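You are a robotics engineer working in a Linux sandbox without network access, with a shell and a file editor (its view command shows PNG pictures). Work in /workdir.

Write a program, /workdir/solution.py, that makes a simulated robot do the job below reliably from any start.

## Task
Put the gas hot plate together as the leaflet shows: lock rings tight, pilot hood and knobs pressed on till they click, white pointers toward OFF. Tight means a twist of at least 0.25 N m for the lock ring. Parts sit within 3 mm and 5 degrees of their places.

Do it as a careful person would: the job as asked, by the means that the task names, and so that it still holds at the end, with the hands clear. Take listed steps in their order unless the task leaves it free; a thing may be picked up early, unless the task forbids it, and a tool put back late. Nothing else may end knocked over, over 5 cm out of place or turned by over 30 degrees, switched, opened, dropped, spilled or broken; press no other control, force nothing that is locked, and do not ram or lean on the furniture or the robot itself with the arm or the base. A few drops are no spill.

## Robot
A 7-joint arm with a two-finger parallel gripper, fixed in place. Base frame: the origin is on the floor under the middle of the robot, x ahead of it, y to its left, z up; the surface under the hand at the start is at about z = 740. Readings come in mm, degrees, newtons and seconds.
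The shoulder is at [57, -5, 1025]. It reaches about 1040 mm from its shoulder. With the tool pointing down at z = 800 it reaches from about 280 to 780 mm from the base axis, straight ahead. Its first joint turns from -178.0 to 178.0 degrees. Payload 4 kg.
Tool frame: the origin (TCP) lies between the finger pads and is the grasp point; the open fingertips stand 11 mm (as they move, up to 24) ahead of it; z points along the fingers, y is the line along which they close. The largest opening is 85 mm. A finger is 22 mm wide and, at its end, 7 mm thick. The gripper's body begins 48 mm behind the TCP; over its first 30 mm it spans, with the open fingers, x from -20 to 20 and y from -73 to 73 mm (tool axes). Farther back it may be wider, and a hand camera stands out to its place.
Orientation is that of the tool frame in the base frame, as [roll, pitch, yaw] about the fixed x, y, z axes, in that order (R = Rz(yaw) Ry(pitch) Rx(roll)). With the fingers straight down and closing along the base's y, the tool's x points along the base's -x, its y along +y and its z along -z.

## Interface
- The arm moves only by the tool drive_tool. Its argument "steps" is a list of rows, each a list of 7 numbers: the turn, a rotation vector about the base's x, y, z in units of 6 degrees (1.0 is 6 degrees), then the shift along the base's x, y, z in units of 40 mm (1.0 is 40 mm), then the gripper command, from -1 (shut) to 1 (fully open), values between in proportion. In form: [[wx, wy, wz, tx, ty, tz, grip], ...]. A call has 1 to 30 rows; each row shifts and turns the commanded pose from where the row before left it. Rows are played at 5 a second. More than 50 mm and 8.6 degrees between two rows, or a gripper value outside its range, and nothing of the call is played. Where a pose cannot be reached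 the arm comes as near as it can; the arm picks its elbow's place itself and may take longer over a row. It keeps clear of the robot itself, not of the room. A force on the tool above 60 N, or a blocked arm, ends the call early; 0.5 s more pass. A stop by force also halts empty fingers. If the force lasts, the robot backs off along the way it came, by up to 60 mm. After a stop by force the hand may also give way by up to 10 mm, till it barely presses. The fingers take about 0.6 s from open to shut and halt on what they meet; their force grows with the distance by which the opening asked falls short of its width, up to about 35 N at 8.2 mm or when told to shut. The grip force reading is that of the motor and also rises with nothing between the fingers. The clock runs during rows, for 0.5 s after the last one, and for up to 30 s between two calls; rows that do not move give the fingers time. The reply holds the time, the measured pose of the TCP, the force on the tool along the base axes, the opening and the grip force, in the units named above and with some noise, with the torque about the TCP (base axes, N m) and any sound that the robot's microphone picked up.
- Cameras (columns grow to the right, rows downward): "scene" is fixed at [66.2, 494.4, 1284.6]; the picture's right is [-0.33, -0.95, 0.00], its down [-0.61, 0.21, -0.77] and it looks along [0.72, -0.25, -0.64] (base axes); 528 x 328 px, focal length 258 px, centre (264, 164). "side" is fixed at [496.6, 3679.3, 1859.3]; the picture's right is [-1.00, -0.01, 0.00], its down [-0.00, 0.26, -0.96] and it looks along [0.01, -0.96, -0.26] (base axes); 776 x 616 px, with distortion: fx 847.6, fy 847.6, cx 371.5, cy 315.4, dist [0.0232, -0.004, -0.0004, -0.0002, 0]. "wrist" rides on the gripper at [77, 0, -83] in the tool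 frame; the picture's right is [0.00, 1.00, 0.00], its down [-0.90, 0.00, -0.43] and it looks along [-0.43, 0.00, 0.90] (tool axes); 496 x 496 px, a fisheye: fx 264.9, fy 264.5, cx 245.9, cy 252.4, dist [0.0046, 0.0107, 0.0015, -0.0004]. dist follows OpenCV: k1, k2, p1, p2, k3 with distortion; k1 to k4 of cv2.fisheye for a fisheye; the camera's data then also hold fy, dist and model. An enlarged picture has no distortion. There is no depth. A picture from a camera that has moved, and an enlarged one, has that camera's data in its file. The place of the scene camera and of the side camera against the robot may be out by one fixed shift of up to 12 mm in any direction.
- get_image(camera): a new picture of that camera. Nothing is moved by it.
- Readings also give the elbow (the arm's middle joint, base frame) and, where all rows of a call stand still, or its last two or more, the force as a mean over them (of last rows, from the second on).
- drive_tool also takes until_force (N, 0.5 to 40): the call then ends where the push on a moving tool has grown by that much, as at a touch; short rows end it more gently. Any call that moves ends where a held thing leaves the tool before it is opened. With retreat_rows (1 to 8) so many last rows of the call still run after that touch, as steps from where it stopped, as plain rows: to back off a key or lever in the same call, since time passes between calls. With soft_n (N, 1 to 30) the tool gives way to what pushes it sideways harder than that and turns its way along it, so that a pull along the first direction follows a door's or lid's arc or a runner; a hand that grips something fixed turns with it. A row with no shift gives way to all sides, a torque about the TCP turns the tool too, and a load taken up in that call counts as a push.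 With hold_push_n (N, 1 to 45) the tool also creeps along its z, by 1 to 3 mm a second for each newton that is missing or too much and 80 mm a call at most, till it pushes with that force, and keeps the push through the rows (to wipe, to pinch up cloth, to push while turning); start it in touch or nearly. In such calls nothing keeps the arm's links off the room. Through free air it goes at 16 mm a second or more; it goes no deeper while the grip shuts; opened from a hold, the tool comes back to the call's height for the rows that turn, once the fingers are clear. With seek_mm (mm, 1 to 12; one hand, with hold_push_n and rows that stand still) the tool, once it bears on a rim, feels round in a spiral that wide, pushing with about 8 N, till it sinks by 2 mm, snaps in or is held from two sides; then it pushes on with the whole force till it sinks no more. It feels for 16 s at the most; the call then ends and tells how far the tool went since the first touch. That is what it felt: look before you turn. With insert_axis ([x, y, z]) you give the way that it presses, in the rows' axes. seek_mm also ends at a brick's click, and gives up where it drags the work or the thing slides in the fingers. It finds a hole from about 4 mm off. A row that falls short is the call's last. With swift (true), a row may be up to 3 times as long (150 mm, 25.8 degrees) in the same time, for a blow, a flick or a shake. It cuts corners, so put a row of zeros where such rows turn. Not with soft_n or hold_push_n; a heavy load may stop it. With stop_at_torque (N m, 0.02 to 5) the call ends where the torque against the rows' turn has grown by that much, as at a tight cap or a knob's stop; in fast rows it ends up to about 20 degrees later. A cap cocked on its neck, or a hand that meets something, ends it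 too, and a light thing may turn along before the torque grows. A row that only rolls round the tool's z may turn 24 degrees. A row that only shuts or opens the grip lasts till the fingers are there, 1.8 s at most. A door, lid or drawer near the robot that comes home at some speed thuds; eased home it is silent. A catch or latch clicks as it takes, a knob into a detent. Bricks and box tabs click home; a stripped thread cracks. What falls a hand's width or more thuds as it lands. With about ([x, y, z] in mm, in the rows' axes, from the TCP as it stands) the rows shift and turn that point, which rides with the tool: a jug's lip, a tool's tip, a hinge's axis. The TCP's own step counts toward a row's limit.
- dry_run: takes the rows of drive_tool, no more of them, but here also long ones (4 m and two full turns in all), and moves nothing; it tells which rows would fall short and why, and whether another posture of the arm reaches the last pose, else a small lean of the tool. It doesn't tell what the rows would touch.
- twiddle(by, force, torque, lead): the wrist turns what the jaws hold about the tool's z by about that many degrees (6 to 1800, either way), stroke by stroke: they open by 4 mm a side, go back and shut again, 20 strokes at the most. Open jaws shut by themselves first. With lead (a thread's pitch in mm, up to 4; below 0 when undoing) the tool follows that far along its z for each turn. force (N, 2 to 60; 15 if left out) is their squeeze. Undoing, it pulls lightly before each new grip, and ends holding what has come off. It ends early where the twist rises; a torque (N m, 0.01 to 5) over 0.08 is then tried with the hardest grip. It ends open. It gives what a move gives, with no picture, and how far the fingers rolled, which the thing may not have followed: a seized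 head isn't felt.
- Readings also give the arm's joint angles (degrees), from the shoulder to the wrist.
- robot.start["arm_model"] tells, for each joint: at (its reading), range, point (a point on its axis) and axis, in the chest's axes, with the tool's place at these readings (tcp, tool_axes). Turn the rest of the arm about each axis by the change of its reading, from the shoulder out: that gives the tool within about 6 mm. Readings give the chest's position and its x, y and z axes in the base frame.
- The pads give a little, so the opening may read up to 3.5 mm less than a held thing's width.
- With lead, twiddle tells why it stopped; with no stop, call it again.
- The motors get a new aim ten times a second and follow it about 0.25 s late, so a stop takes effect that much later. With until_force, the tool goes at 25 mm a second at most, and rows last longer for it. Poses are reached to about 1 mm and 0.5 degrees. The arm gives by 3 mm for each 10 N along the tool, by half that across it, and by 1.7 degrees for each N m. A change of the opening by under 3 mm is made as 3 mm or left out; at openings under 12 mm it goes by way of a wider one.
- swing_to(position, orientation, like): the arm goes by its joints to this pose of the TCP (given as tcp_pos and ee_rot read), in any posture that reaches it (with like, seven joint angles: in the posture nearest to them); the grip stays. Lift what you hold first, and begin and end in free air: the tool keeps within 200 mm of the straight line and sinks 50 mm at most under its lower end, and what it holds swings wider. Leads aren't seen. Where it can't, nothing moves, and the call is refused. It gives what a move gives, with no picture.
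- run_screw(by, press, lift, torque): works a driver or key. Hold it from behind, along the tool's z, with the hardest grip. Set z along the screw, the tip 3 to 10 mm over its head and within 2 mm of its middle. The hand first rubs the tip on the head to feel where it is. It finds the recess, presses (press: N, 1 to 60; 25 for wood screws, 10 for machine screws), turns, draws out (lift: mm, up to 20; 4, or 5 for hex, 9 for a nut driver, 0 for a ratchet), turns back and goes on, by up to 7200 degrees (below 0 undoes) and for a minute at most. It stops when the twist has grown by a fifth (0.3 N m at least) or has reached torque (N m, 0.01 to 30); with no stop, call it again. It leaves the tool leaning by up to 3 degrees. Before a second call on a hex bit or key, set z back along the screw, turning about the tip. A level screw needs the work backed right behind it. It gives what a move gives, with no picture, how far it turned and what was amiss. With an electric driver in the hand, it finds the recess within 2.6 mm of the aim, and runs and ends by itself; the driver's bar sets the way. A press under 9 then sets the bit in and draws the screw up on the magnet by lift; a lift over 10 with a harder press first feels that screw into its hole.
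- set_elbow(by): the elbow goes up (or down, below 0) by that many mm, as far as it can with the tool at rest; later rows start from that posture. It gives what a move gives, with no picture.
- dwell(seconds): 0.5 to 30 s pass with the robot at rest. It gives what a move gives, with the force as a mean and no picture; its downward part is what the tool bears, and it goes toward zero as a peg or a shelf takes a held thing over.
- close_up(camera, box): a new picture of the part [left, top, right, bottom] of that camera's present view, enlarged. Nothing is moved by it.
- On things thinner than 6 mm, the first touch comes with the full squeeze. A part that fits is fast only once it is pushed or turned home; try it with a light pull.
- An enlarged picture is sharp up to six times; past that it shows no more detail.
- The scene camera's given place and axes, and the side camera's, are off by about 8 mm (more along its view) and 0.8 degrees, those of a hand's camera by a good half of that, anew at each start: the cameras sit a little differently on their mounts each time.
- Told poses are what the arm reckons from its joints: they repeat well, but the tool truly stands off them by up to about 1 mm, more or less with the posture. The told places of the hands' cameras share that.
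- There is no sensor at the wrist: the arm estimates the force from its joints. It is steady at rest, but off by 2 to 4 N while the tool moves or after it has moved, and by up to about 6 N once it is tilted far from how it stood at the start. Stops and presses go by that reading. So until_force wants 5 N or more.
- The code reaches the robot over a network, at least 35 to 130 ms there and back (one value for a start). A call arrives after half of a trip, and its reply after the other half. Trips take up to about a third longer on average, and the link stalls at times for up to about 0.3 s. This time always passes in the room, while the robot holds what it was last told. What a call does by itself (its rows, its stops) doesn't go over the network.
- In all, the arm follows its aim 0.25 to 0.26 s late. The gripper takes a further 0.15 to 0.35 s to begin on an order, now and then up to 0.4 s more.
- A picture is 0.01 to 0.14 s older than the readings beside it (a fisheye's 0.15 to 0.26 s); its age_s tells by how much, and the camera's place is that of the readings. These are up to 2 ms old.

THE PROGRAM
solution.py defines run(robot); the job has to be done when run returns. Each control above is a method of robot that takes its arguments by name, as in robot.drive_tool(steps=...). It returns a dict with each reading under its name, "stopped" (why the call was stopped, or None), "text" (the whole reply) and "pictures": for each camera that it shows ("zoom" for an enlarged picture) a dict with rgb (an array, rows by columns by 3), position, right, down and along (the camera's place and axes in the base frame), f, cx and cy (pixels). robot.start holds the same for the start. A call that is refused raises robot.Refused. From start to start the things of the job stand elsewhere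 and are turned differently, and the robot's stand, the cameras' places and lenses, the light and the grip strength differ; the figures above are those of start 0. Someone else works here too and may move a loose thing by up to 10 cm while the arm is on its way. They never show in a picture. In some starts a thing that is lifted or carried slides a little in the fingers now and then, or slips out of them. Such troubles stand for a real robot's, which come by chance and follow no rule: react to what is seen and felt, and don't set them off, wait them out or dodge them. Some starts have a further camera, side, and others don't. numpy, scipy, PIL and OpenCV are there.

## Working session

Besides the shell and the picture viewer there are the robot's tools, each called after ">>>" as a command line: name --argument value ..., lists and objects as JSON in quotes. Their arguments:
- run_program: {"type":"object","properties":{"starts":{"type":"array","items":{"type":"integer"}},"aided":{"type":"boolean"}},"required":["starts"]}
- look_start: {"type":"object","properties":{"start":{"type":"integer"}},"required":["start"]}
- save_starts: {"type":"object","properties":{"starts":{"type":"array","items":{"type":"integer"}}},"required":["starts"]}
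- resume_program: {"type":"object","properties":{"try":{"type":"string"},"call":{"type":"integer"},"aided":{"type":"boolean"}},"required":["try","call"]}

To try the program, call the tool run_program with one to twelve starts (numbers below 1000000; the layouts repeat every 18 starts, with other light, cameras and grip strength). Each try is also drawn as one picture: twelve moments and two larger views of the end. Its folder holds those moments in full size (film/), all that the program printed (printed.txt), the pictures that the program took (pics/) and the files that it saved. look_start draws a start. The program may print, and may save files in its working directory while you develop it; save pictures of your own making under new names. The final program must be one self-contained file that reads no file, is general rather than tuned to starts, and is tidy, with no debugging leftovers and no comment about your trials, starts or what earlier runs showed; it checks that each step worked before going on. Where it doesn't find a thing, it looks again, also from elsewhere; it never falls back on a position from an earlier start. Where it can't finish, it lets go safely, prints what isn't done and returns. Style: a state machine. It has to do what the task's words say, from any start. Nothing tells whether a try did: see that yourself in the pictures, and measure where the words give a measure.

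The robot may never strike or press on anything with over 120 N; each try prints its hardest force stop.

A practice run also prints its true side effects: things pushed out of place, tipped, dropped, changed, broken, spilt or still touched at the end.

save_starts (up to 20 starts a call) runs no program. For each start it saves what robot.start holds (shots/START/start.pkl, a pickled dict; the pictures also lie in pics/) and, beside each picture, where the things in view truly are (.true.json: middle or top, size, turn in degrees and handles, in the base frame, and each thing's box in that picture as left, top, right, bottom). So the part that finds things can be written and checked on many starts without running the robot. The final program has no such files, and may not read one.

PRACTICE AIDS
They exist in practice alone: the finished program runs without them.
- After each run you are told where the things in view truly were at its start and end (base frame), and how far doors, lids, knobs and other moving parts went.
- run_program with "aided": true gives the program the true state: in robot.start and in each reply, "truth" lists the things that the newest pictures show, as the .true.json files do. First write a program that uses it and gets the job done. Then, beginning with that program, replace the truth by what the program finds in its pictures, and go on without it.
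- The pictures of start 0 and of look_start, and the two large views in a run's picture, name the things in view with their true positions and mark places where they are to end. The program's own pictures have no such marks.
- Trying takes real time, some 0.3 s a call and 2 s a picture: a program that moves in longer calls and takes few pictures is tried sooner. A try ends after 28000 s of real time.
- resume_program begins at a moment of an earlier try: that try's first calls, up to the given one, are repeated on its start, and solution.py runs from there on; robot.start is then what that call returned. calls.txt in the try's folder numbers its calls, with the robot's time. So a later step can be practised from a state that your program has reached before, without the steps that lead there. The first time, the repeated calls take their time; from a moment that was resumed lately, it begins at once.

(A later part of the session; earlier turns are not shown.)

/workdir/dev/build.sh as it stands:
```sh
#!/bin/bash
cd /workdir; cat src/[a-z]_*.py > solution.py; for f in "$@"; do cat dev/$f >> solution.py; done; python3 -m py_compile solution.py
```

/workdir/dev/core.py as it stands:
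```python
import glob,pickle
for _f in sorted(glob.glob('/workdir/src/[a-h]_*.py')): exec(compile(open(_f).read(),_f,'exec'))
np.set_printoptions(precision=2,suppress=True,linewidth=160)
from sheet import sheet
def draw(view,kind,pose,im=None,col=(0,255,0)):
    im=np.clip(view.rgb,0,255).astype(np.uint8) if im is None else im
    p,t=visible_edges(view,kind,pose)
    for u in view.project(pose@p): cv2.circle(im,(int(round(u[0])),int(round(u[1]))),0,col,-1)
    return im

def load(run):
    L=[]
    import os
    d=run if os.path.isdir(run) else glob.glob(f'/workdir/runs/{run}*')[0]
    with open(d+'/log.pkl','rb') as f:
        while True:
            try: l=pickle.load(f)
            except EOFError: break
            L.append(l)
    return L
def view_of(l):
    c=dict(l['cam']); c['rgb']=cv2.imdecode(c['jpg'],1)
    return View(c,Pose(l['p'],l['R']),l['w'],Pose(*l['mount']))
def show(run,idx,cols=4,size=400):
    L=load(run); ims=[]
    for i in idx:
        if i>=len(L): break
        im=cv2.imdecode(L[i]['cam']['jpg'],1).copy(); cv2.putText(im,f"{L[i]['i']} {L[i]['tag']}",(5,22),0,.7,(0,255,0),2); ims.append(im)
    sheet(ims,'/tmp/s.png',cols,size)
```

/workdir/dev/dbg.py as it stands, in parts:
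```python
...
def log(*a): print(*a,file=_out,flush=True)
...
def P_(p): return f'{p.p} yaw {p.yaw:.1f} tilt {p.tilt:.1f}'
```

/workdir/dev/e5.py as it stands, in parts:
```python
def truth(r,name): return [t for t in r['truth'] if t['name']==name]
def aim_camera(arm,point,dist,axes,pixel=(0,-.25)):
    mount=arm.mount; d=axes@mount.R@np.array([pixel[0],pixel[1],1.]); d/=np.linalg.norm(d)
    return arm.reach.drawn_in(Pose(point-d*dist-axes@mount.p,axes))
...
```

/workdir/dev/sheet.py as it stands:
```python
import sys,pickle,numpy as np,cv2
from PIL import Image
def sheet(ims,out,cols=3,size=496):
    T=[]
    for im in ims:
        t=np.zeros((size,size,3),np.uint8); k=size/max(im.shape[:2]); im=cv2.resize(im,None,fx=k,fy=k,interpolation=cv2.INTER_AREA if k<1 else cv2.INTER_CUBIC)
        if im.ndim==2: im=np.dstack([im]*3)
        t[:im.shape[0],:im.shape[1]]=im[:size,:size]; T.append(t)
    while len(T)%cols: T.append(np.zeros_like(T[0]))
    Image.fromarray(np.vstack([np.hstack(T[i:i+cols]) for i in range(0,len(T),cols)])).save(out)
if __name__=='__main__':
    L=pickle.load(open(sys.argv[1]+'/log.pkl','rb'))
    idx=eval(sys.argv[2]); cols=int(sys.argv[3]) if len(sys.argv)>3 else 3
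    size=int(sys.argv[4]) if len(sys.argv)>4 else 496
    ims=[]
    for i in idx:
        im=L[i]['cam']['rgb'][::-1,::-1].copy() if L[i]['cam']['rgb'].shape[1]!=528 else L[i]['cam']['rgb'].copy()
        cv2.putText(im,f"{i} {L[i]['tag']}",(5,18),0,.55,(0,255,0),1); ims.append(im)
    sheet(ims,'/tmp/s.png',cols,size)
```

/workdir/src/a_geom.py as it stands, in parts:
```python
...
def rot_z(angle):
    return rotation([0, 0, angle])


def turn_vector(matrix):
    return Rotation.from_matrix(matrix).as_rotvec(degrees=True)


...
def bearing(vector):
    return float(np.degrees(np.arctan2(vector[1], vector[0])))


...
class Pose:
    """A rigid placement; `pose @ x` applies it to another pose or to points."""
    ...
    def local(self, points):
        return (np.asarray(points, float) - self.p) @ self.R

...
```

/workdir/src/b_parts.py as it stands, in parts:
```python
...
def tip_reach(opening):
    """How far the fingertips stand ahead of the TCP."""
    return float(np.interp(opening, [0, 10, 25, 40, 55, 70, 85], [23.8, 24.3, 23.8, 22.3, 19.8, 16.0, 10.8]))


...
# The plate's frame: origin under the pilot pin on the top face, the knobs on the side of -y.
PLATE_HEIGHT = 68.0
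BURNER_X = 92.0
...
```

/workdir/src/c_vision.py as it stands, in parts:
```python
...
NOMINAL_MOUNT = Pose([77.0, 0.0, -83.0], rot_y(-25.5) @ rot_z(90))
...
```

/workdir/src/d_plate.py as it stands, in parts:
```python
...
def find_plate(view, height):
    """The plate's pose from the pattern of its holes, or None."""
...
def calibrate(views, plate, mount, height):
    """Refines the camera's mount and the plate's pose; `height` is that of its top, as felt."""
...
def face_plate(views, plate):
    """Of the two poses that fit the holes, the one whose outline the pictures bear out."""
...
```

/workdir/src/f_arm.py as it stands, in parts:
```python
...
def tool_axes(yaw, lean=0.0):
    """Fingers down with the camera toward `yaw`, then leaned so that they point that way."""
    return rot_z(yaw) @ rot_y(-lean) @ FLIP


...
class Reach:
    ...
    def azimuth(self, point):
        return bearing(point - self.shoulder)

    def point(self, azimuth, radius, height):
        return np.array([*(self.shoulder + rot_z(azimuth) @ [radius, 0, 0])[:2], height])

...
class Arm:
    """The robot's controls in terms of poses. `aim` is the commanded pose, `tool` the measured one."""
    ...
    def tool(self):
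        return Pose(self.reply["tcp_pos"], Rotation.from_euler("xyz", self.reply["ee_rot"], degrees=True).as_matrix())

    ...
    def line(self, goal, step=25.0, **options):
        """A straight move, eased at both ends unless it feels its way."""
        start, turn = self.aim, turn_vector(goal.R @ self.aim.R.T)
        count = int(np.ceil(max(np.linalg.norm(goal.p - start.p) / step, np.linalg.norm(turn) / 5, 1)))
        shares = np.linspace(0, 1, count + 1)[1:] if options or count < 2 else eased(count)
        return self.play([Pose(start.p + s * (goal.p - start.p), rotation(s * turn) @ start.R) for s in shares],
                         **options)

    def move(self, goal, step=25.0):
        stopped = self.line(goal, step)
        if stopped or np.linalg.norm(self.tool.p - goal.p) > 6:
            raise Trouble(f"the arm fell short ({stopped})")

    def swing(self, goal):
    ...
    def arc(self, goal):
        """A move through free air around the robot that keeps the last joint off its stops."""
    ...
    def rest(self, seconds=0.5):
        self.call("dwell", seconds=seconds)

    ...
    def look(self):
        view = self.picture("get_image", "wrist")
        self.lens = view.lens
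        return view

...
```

View /workdir/runs/008_start1/film.png

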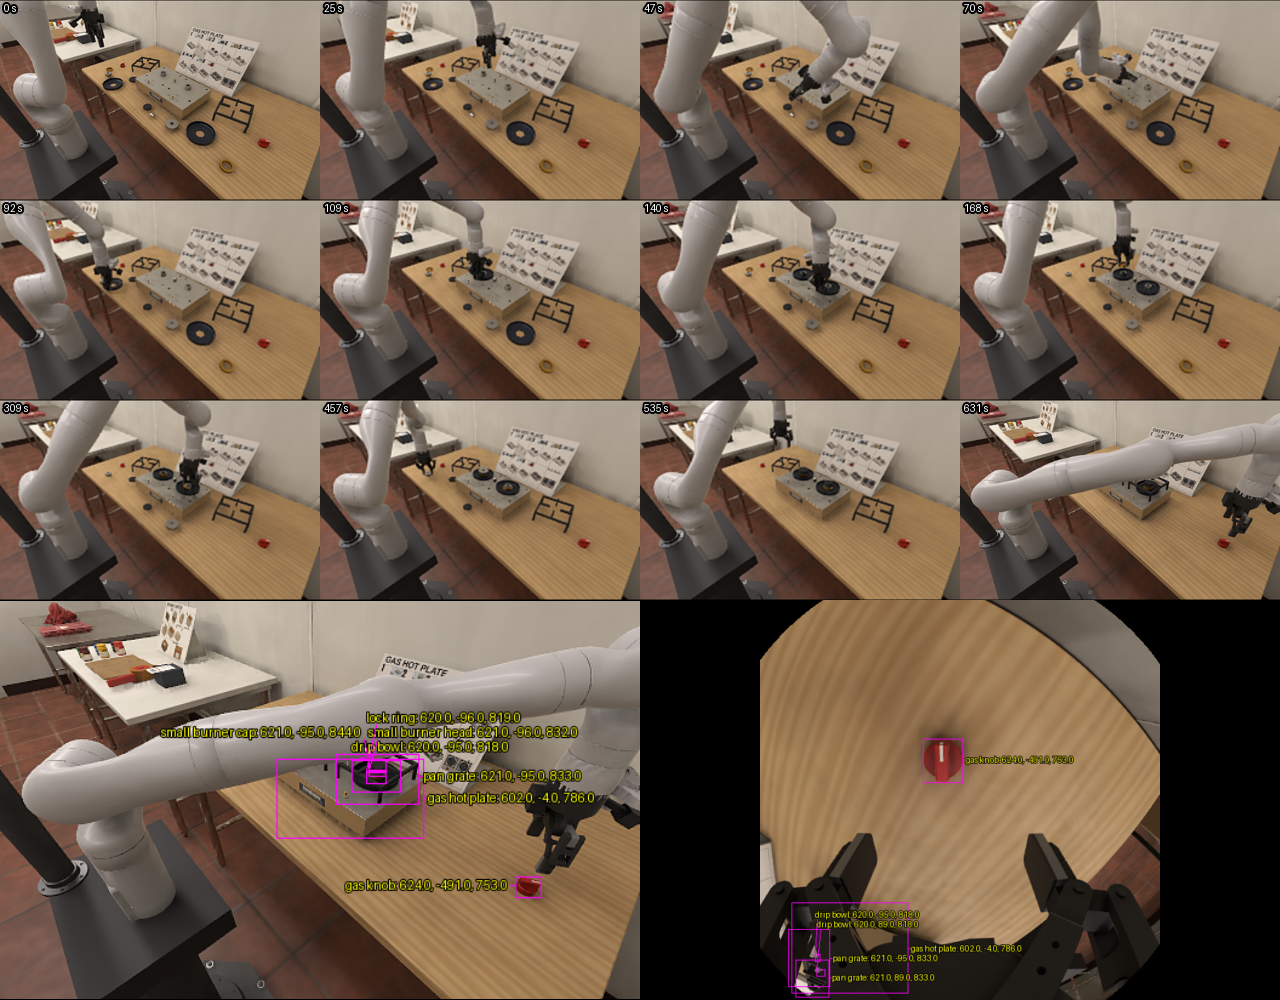

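```bash
cd /workdir; grep "pic " runs/008_start1/trace.txt | awk '{printf "%s:%s %s %s | ",$4,$5,$6,$7}'; echo; sed -n '42,48p;312,320p' runs/008_start1/trace.txt | cut -c1-260; python3 - <<'E'
import sys; sys.path.insert(0,'/workdir/dev')
from core import *
L=load('008')
for l in L[-7:]:
    print(l['i'],l['tag'],[(t['centre'],t['yaw'],t.get('tilt')) for t in l['truth'] or [] if t['name']=='gas knob'])
for l in L[5:14]:
    print(l['i'],l['tag'],[(t) for t in l['truth'] or [] if t['name']=='pilot hood'])
n=len(L); show('008',[6,7,8,10,n-6,n-5,n-4,n-2,n-1,11],5,390)
E
```

```text
0:   | 1:   | 2:   | 3:   | 4:   | 5:   | 6:pre pilot hood | 7:held pilot hood | 8:held pilot hood | 9:hover   | 10:held pilot hood | 11:after   | 12:pre drip bowl | 13:held drip bowl | 14:held drip bowl | 15:hover   | 16:after   | 17:pre drip bowl | 18:held drip bowl | 19:held drip bowl | 20:hover   | 21:after   | 22:pre lock ring | 23:held lock ring | 24:held lock ring | 25:hover   | 26:twid   | 27:twid   | 28:after   | 29:pre lock ring | 30:held lock ring | 31:held lock ring | 32:hover   | 33:twid   | 34:twid   | 35:after   | 36:pre large burner | 37:held large burner | 38:held large burner | 39:hover   | 40:after   | 41:pre small burner | 42:held small burner | 43:held small burner | 44:hover   | 45:after   | 46:pre large burner | 47:held large burner | 48:held large burner | 49:hover   | 50:after   | 51:pre small burner | 52:held small burner | 53:held small burner | 54:hover   | 55:after   | 56:pre pan grate | 57:held pan grate | 58:held pan grate | 59:hover   | 60:after   | 61:pre pan grate | 62:held pan grate | 63:held pan grate | 64:hover   | 65:after   | 66:pre gas knob | 67:held gas knob | 68:held gas knob | 69:hover   | 70:held gas knob | 71:after   | 
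#42 drive_tool 11 {'until_force': 8} 69.9 [600.0, -5.0, 848.2] [179.3, -56.6, 0.3] F [0.6, -0.6, -1.3] T [0.25, -0.19, 0.19] w 18.0 37.2 stopped in row 6: the force on the tool changed by as much as was asked; the commanded pose now lies on the row's line, as 
#43 drive_tool 22 {'until_force': 32} 74.8 [600.0, -4.6, 835.5] [179.2, -57.9, 0.6] F [-2.6, 0.1, 14.8] T [0.18, -0.39, 0.11] w 18.0 37.9 q [-20.5, 51.3, -26.7, 137.7, -9.5, -64.9, 23.4]
#44 close_up pic 10 held pilot hood
#45 drive_tool 1  76.6 [600.1, -4.8, 834.5] [179.2, -57.9, 0.5] F [1.8, -0.3, -1.2] T [0.15, -0.15, 0.09] w 29.9 0.0 mean force: [1.65, -0.44, -0.55] q [-20.4, 51.4, -26.5, 137.8, -9.4, -65.2, 23.3]
#46 drive_tool 4  77.9 [558.9, -4.6, 853.8] [179.6, -56.4, 0.2] F [0.3, -1.9, -1.2] T [0.31, -0.27, 0.14] w 29.9 0.0 q [-21.1, 46.6, -27.4, 144.7, -10.6, -66.0, 21.7]
#47 dwell  {'seconds': 0.5} 79.0 [558.6, -4.8, 853.7] [179.6, -56.4, 0.2] F [0.3, -1.6, -1.2] T [0.3, -0.26, 0.11] w 29.9 0.0 mean force: [0.41, -1.71, -1.31] q [-21.1, 46.6, -27.4, 144.8, -10.6, -66.0, 21.7]
#48 get_image pic 11 after
#312 drive_tool 10 {'until_force': 8} 616.4 [509.8, 88.8, 840.0] [-180.0, 1.7, -1.8] F [1.4, 0.3, 1.3] T [0.11, 0.29, -0.03] w 35.4 35.2 stopped in row 10: the force on the tool changed by as much as was asked; the commanded pose now lies on the row's line, as
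#313 drive_tool 11 {'until_force': 32} 619.1 [509.5, 88.8, 838.1] [-179.9, 1.5, -1.7] F [-3.7, -0.8, 16.5] T [0.09, 0.41, 0.02] w 35.4 34.6 heard: snap q [11.8, 35.2, 1.5, 99.5, -1.8, 46.8, -11.0]
#314 close_up pic 70 held gas knob
#315 drive_tool 1  620.8 [509.5, 88.8, 838.0] [-179.9, 1.6, -1.7] F [2.1, 0.2, 0.0] T [0.12, 0.34, -0.02] w 47.9 0.0 mean force: [1.87, 0.27, 0.2] q [11.7, 35.2, 1.5, 99.4, -1.8, 47.0, -11.0]
#316 drive_tool 4  622.1 [512.2, 88.7, 879.7] [-179.9, 1.6, -1.7] F [0.4, 1.1, -0.9] T [-0.13, 0.07, -0.14] w 48.3 0.1 q [11.7, 31.7, 1.6, 96.3, -1.6, 53.5, -11.1]
#317 dwell  {'seconds': 0.5} 623.2 [511.9, 88.7, 879.8] [-179.9, 1.6, -1.7] F [0.5, 1.2, -0.7] T [-0.14, 0.07, -0.14] w 47.9 0.0 mean force: [0.66, 1.17, -0.59] q [11.7, 31.7, 1.6, 96.3, -1.6, 53.6, -11.1]
#318 get_image pic 71 after
#319 drive_tool 4  624.7 [511.5, 88.6, 905.1] [-179.9, 1.6, -1.7] F [0.7, -0.3, -1.3] T [0.13, 0.07, -0.1] w 85.3 0.1 q [11.8, 29.6, 1.7, 94.5, -1.5, 57.5, -11.2]
#320 drive_tool 21  629.4 [582.9, -455.5, 904.7] [-179.7, 0.0, -61.0] F [1.6, 0.6, -0.3] T [-0.06, 0.33, 0.0] w 85.3 0.1 q [-38.3, 64.0, 15.5, 25.3, -14.2, 91.3, -16.1]
65 after [([573.0, 472.0, 753.0], -64.0, 0), ([624.0, -491.0, 753.0], -151.0, 0)]
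66 pre gas knob [([573.0, 472.0, 753.0], -64.0, 0), ([624.0, -491.0, 753.0], -151.0, 0)]
67 held gas knob [([573.0, 472.0, 794.0], -64.0, 0), ([624.0, -491.0, 753.0], -151.0, 0)]
68 held gas knob [([510.0, 89.0, 845.0], -103.0, 2), ([624.0, -491.0, 753.0], -151.0, 0)]
69 hover [([510.0, 89.0, 845.0], -103.0, 2), ([624.0, -491.0, 753.0], -151.0, 0)]
70 held gas knob [([509.0, 89.0, 827.0], -104.0, 0), ([624.0, -491.0, 753.0], -151.0, 0)]
71 after [([509.0, 89.0, 827.0], -104.0, 0), ([624.0, -491.0, 753.0], -151.0, 0)]
5  [{'name': 'pilot hood', 'centre': [400.0, -71.0, 749.0], 'size': [18.0, 18.0, 22.0], 'yaw': 96.0, 'tilt': 90, 'foot_top_z': [740.0, 758.0]}]
6 pre pilot hood [{'name': 'pilot hood', 'centre': [400.0, -71.0, 749.0], 'size': [18.0, 18.0, 22.0], 'yaw': 96.0, 'tilt': 90, 'foot_top_z': [740.0, 758.0]}]
7 held pilot hood [{'name': 'pilot hood', 'centre': [399.0, -71.0, 789.0], 'size': [18.0, 18.0, 22.0], 'yaw': 6.0, 'tilt': 90, 'foot_top_z': [780.0, 798.0]}]
8 held pilot hood [{'name': 'pilot hood', 'centre': [620.0, -3.0, 847.0], 'size': [18.0, 18.0, 22.0], 'yaw': 178.0, 'tilt': 1, 'foot_top_z': [836.0, 858.0]}]
9 hover [{'name': 'pilot hood', 'centre': [620.0, -3.0, 847.0], 'size': [18.0, 18.0, 22.0], 'yaw': 178.0, 'tilt': 1, 'foot_top_z': [836.0, 858.0]}]
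10 held pilot hood [{'name': 'pilot hood', 'centre': [621.0, -4.0, 826.0], 'size': [18.0, 18.0, 22.0], 'yaw': 176.0, 'tilt': 0, 'foot_top_z': [815.0, 837.0]}]
11 after [{'name': 'pilot hood', 'centre': [621.0, -4.0, 826.0], 'size': [18.0, 18.0, 22.0], 'yaw': 176.0, 'tilt': 0, 'foot_top_z': [815.0, 837.0]}]
12 pre drip bowl [{'name': 'pilot hood', 'centre': [621.0, -4.0, 826.0], 'size': [18.0, 18.0, 22.0], 'yaw': 176.0, 'tilt': 0, 'foot_top_z': [815.0, 837.0]}]
13 held drip bowl [{'name': 'pilot hood', 'centre': [621.0, -4.0, 826.0], 'size': [18.0, 18.0, 22.0], 'yaw': 176.0, 'tilt': 0, 'foot_top_z': [815.0, 837.0]}]
```

View /tmp/s.png

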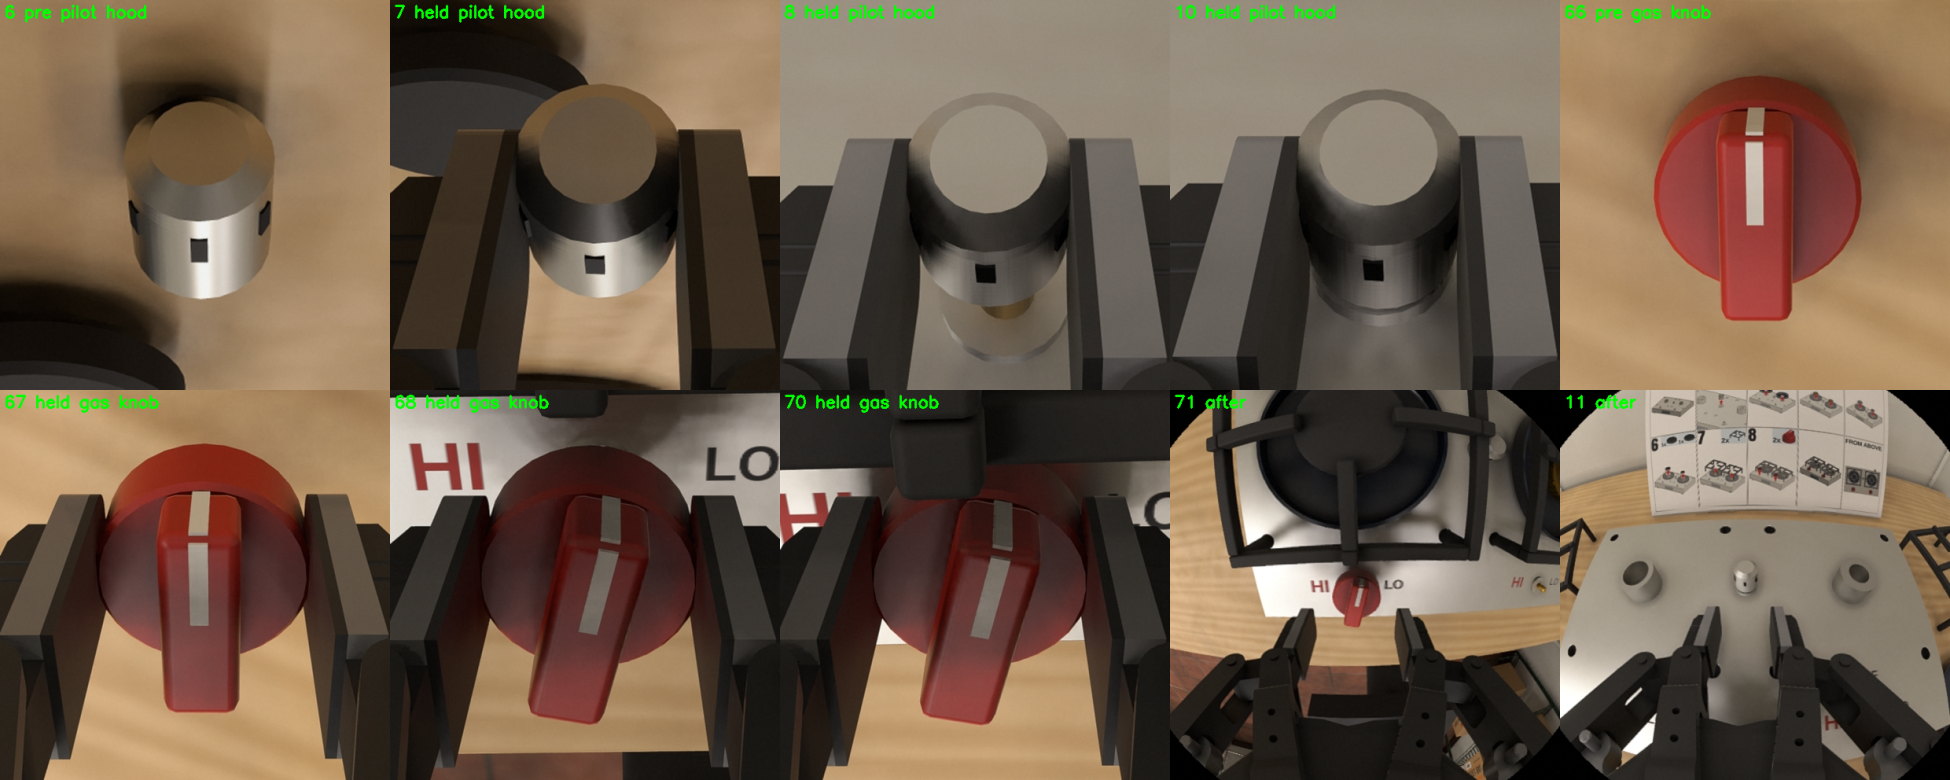

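```bash
cd /workdir; sed -i 's/^PLATE_HEIGHT = 68.0/PLATE_HEIGHT = 70.0/' src/b_parts.py; python3 - <<'E'
import sys; sys.path.insert(0,'/workdir/dev')
from core import *
import json
for s in range(18):
    st=pickle.load(open(f'/workdir/shots/{s}/start.pkl','rb'))
    T={}
    for f in glob.glob(f'/workdir/shots/{s}/pics/*.true.json'):
        j=json.load(open(f)); j=j if isinstance(j,list) else j.get('things',j)
        for t in j: T[(t['name'],tuple(t.get('centre') or t.get('middle')))]=t
    c=st['pictures']['scene']; p=np.array(c['position']); a=np.array(c['along']); hit=p+a*(740-p[2])/a[2]
    pl=[t for t in T.values() if t['name']=='gas hot plate'][0]; lf=[t for t in T.values() if t['name']=='leaflet']
    P=Pose(pl['centre'],rot_z(pl['yaw']))
    print(s,'tcp',st['tcp_pos'],'scene az %.0f'%bearing(hit-[60,0,0]),'plate az %.0f'%bearing(P.p-[60,0,0]),pl['centre'][:2],pl['yaw'],'leaf',[(P.local(l['centre'])[:2].round(),l['yaw']-pl['yaw']) for l in lf],sorted(set(t['name'] for t in T.values())-{'gas hot plate','leaflet','drip bowl','large burner head','small burner head','large burner cap','small burner cap','pan grate','lock ring','gas knob','pilot hood'}))
E
cat > dev/e6.py <<'E'
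def run(robot):
    arm=Arm(robot); t=truth(arm.robot.start,'gas hot plate')[0]; az=arm.reach.azimuth(np.array(t['centre']))
    arm.swing(Pose(arm.reach.point(az,500,1020),tool_axes(az,15))); arm.rest(); arm.tag='first'; v=arm.look(); plate=find_plate(v,810); views=[v]
    log('plate',P_(plate)); arm.tag='cal'
    for psi,lean,d in ((120,0,215),(60,15,240),(0,0,200),(-60,15,240),(-120,0,215)):
        arm.arc(aim_camera(arm,plate.p,d,tool_axes(az,lean)@rot_z(-psi),(0,-.1))); arm.rest(); views.append(arm.look())
    spot=plate.p-rot_z(az)[:,0]*45
    arm.asked=20; arm.arc(Pose(spot+[0,0,70],tool_axes(az))); arm.move(Pose(spot+[0,0,35],tool_axes(az))); arm.line(Pose(spot+[0,0,10],tool_axes(az)),2,until_force=6); log(arm.line_)
    h=arm.tool.p[2]-tip_reach(arm.opening); arm.move(Pose(spot+[0,0,80],tool_axes(az))); arm.asked=85
    arm.mount,plate=calibrate(views,plate,arm.mount,h); plate=face_plate(views,plate); log('cal',h,P_(plate),arm.mount.p-NOMINAL_MOUNT.p,turn_vector(arm.mount.R@NOMINAL_MOUNT.R.T))
    pickle.dump((plate.p,plate.R),open('plate.pkl','wb'))
    for tag,r,z,lean,A in (('near',430,1020,10,(-50,-25,0,25,50)),('far',680,1060,35,(45,22,0,-22,-45))):
        for a in A:
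            arm.tag=tag; arm.arc(Pose(arm.reach.point(az+a,r,z),tool_axes(az+a,lean))); arm.rest(); arm.look()
E
dev/build.sh dbg.py e6.py
```

```text
0 tcp [450.4, 94.3, 1045.3] scene az 25 plate az 4 [691.0, 48.0] -86.0 leaf [] []
1 tcp [359.5, 286.7, 1014.7] scene az -0 plate az -0 [602.0, -4.0] -90.0 leaf [] []
2 tcp [444.2, 313.0, 1073.3] scene az -2 plate az -1 [720.0, -11.0] -93.0 leaf [] []
3 tcp [459.7, -9.7, 1067.1] scene az 14 plate az 5 [688.0, 56.0] -84.0 leaf [] []
4 tcp [459.3, 15.0, 1107.8] scene az 15 plate az -1 [741.0, -15.0] 86.0 leaf [] []
5 tcp [440.1, 132.9, 1062.1] scene az -27 plate az -1 [676.0, -13.0] -93.0 leaf [] []
6 tcp [320.6, 329.7, 1036.6] scene az 6 plate az -3 [733.0, -35.0] -85.0 leaf [] []
7 tcp [488.2, -238.1, 1019.7] scene az 11 plate az 6 [627.0, 59.0] -91.0 leaf [] []
8 tcp [459.2, 26.9, 1083.2] scene az -2 plate az 11 [654.0, 118.0] 94.0 leaf [] []
9 tcp [235.6, 394.7, 1062.6] scene az 29 plate az 10 [715.0, 115.0] -96.0 leaf [] []
10 tcp [60.1, -455.8, 1065.6] scene az -63 plate az -46 [488.0, -438.0] -140.0 leaf [] []
11 tcp [280.2, 365.0, 1035.9] scene az -17 plate az 4 [660.0, 40.0] -90.0 leaf [] []
12 tcp [318.7, -277.5, 1103.6] scene az -21 plate az -7 [608.0, -65.0] -97.0 leaf [] []
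13 tcp [325.7, 324.7, 1042.3] scene az 84 plate az 29 [614.0, 311.0] -51.0 leaf [] []
14 tcp [446.7, -108.6, 1115.9] scene az 3 plate az -5 [611.0, -52.0] -89.0 leaf [] []
15 tcp [456.5, -56.4, 1088.7] scene az -167 plate az 3 [595.0, 26.0] 91.0 leaf [] []
16 tcp [286.9, 243.0, 1116.7] scene az 16 plate az 9 [731.0, 111.0] -86.0 leaf [] []
17 tcp [506.4, -120.2, 1063.8] scene az 38 plate az 9 [706.0, 105.0] -92.0 leaf [] []
```

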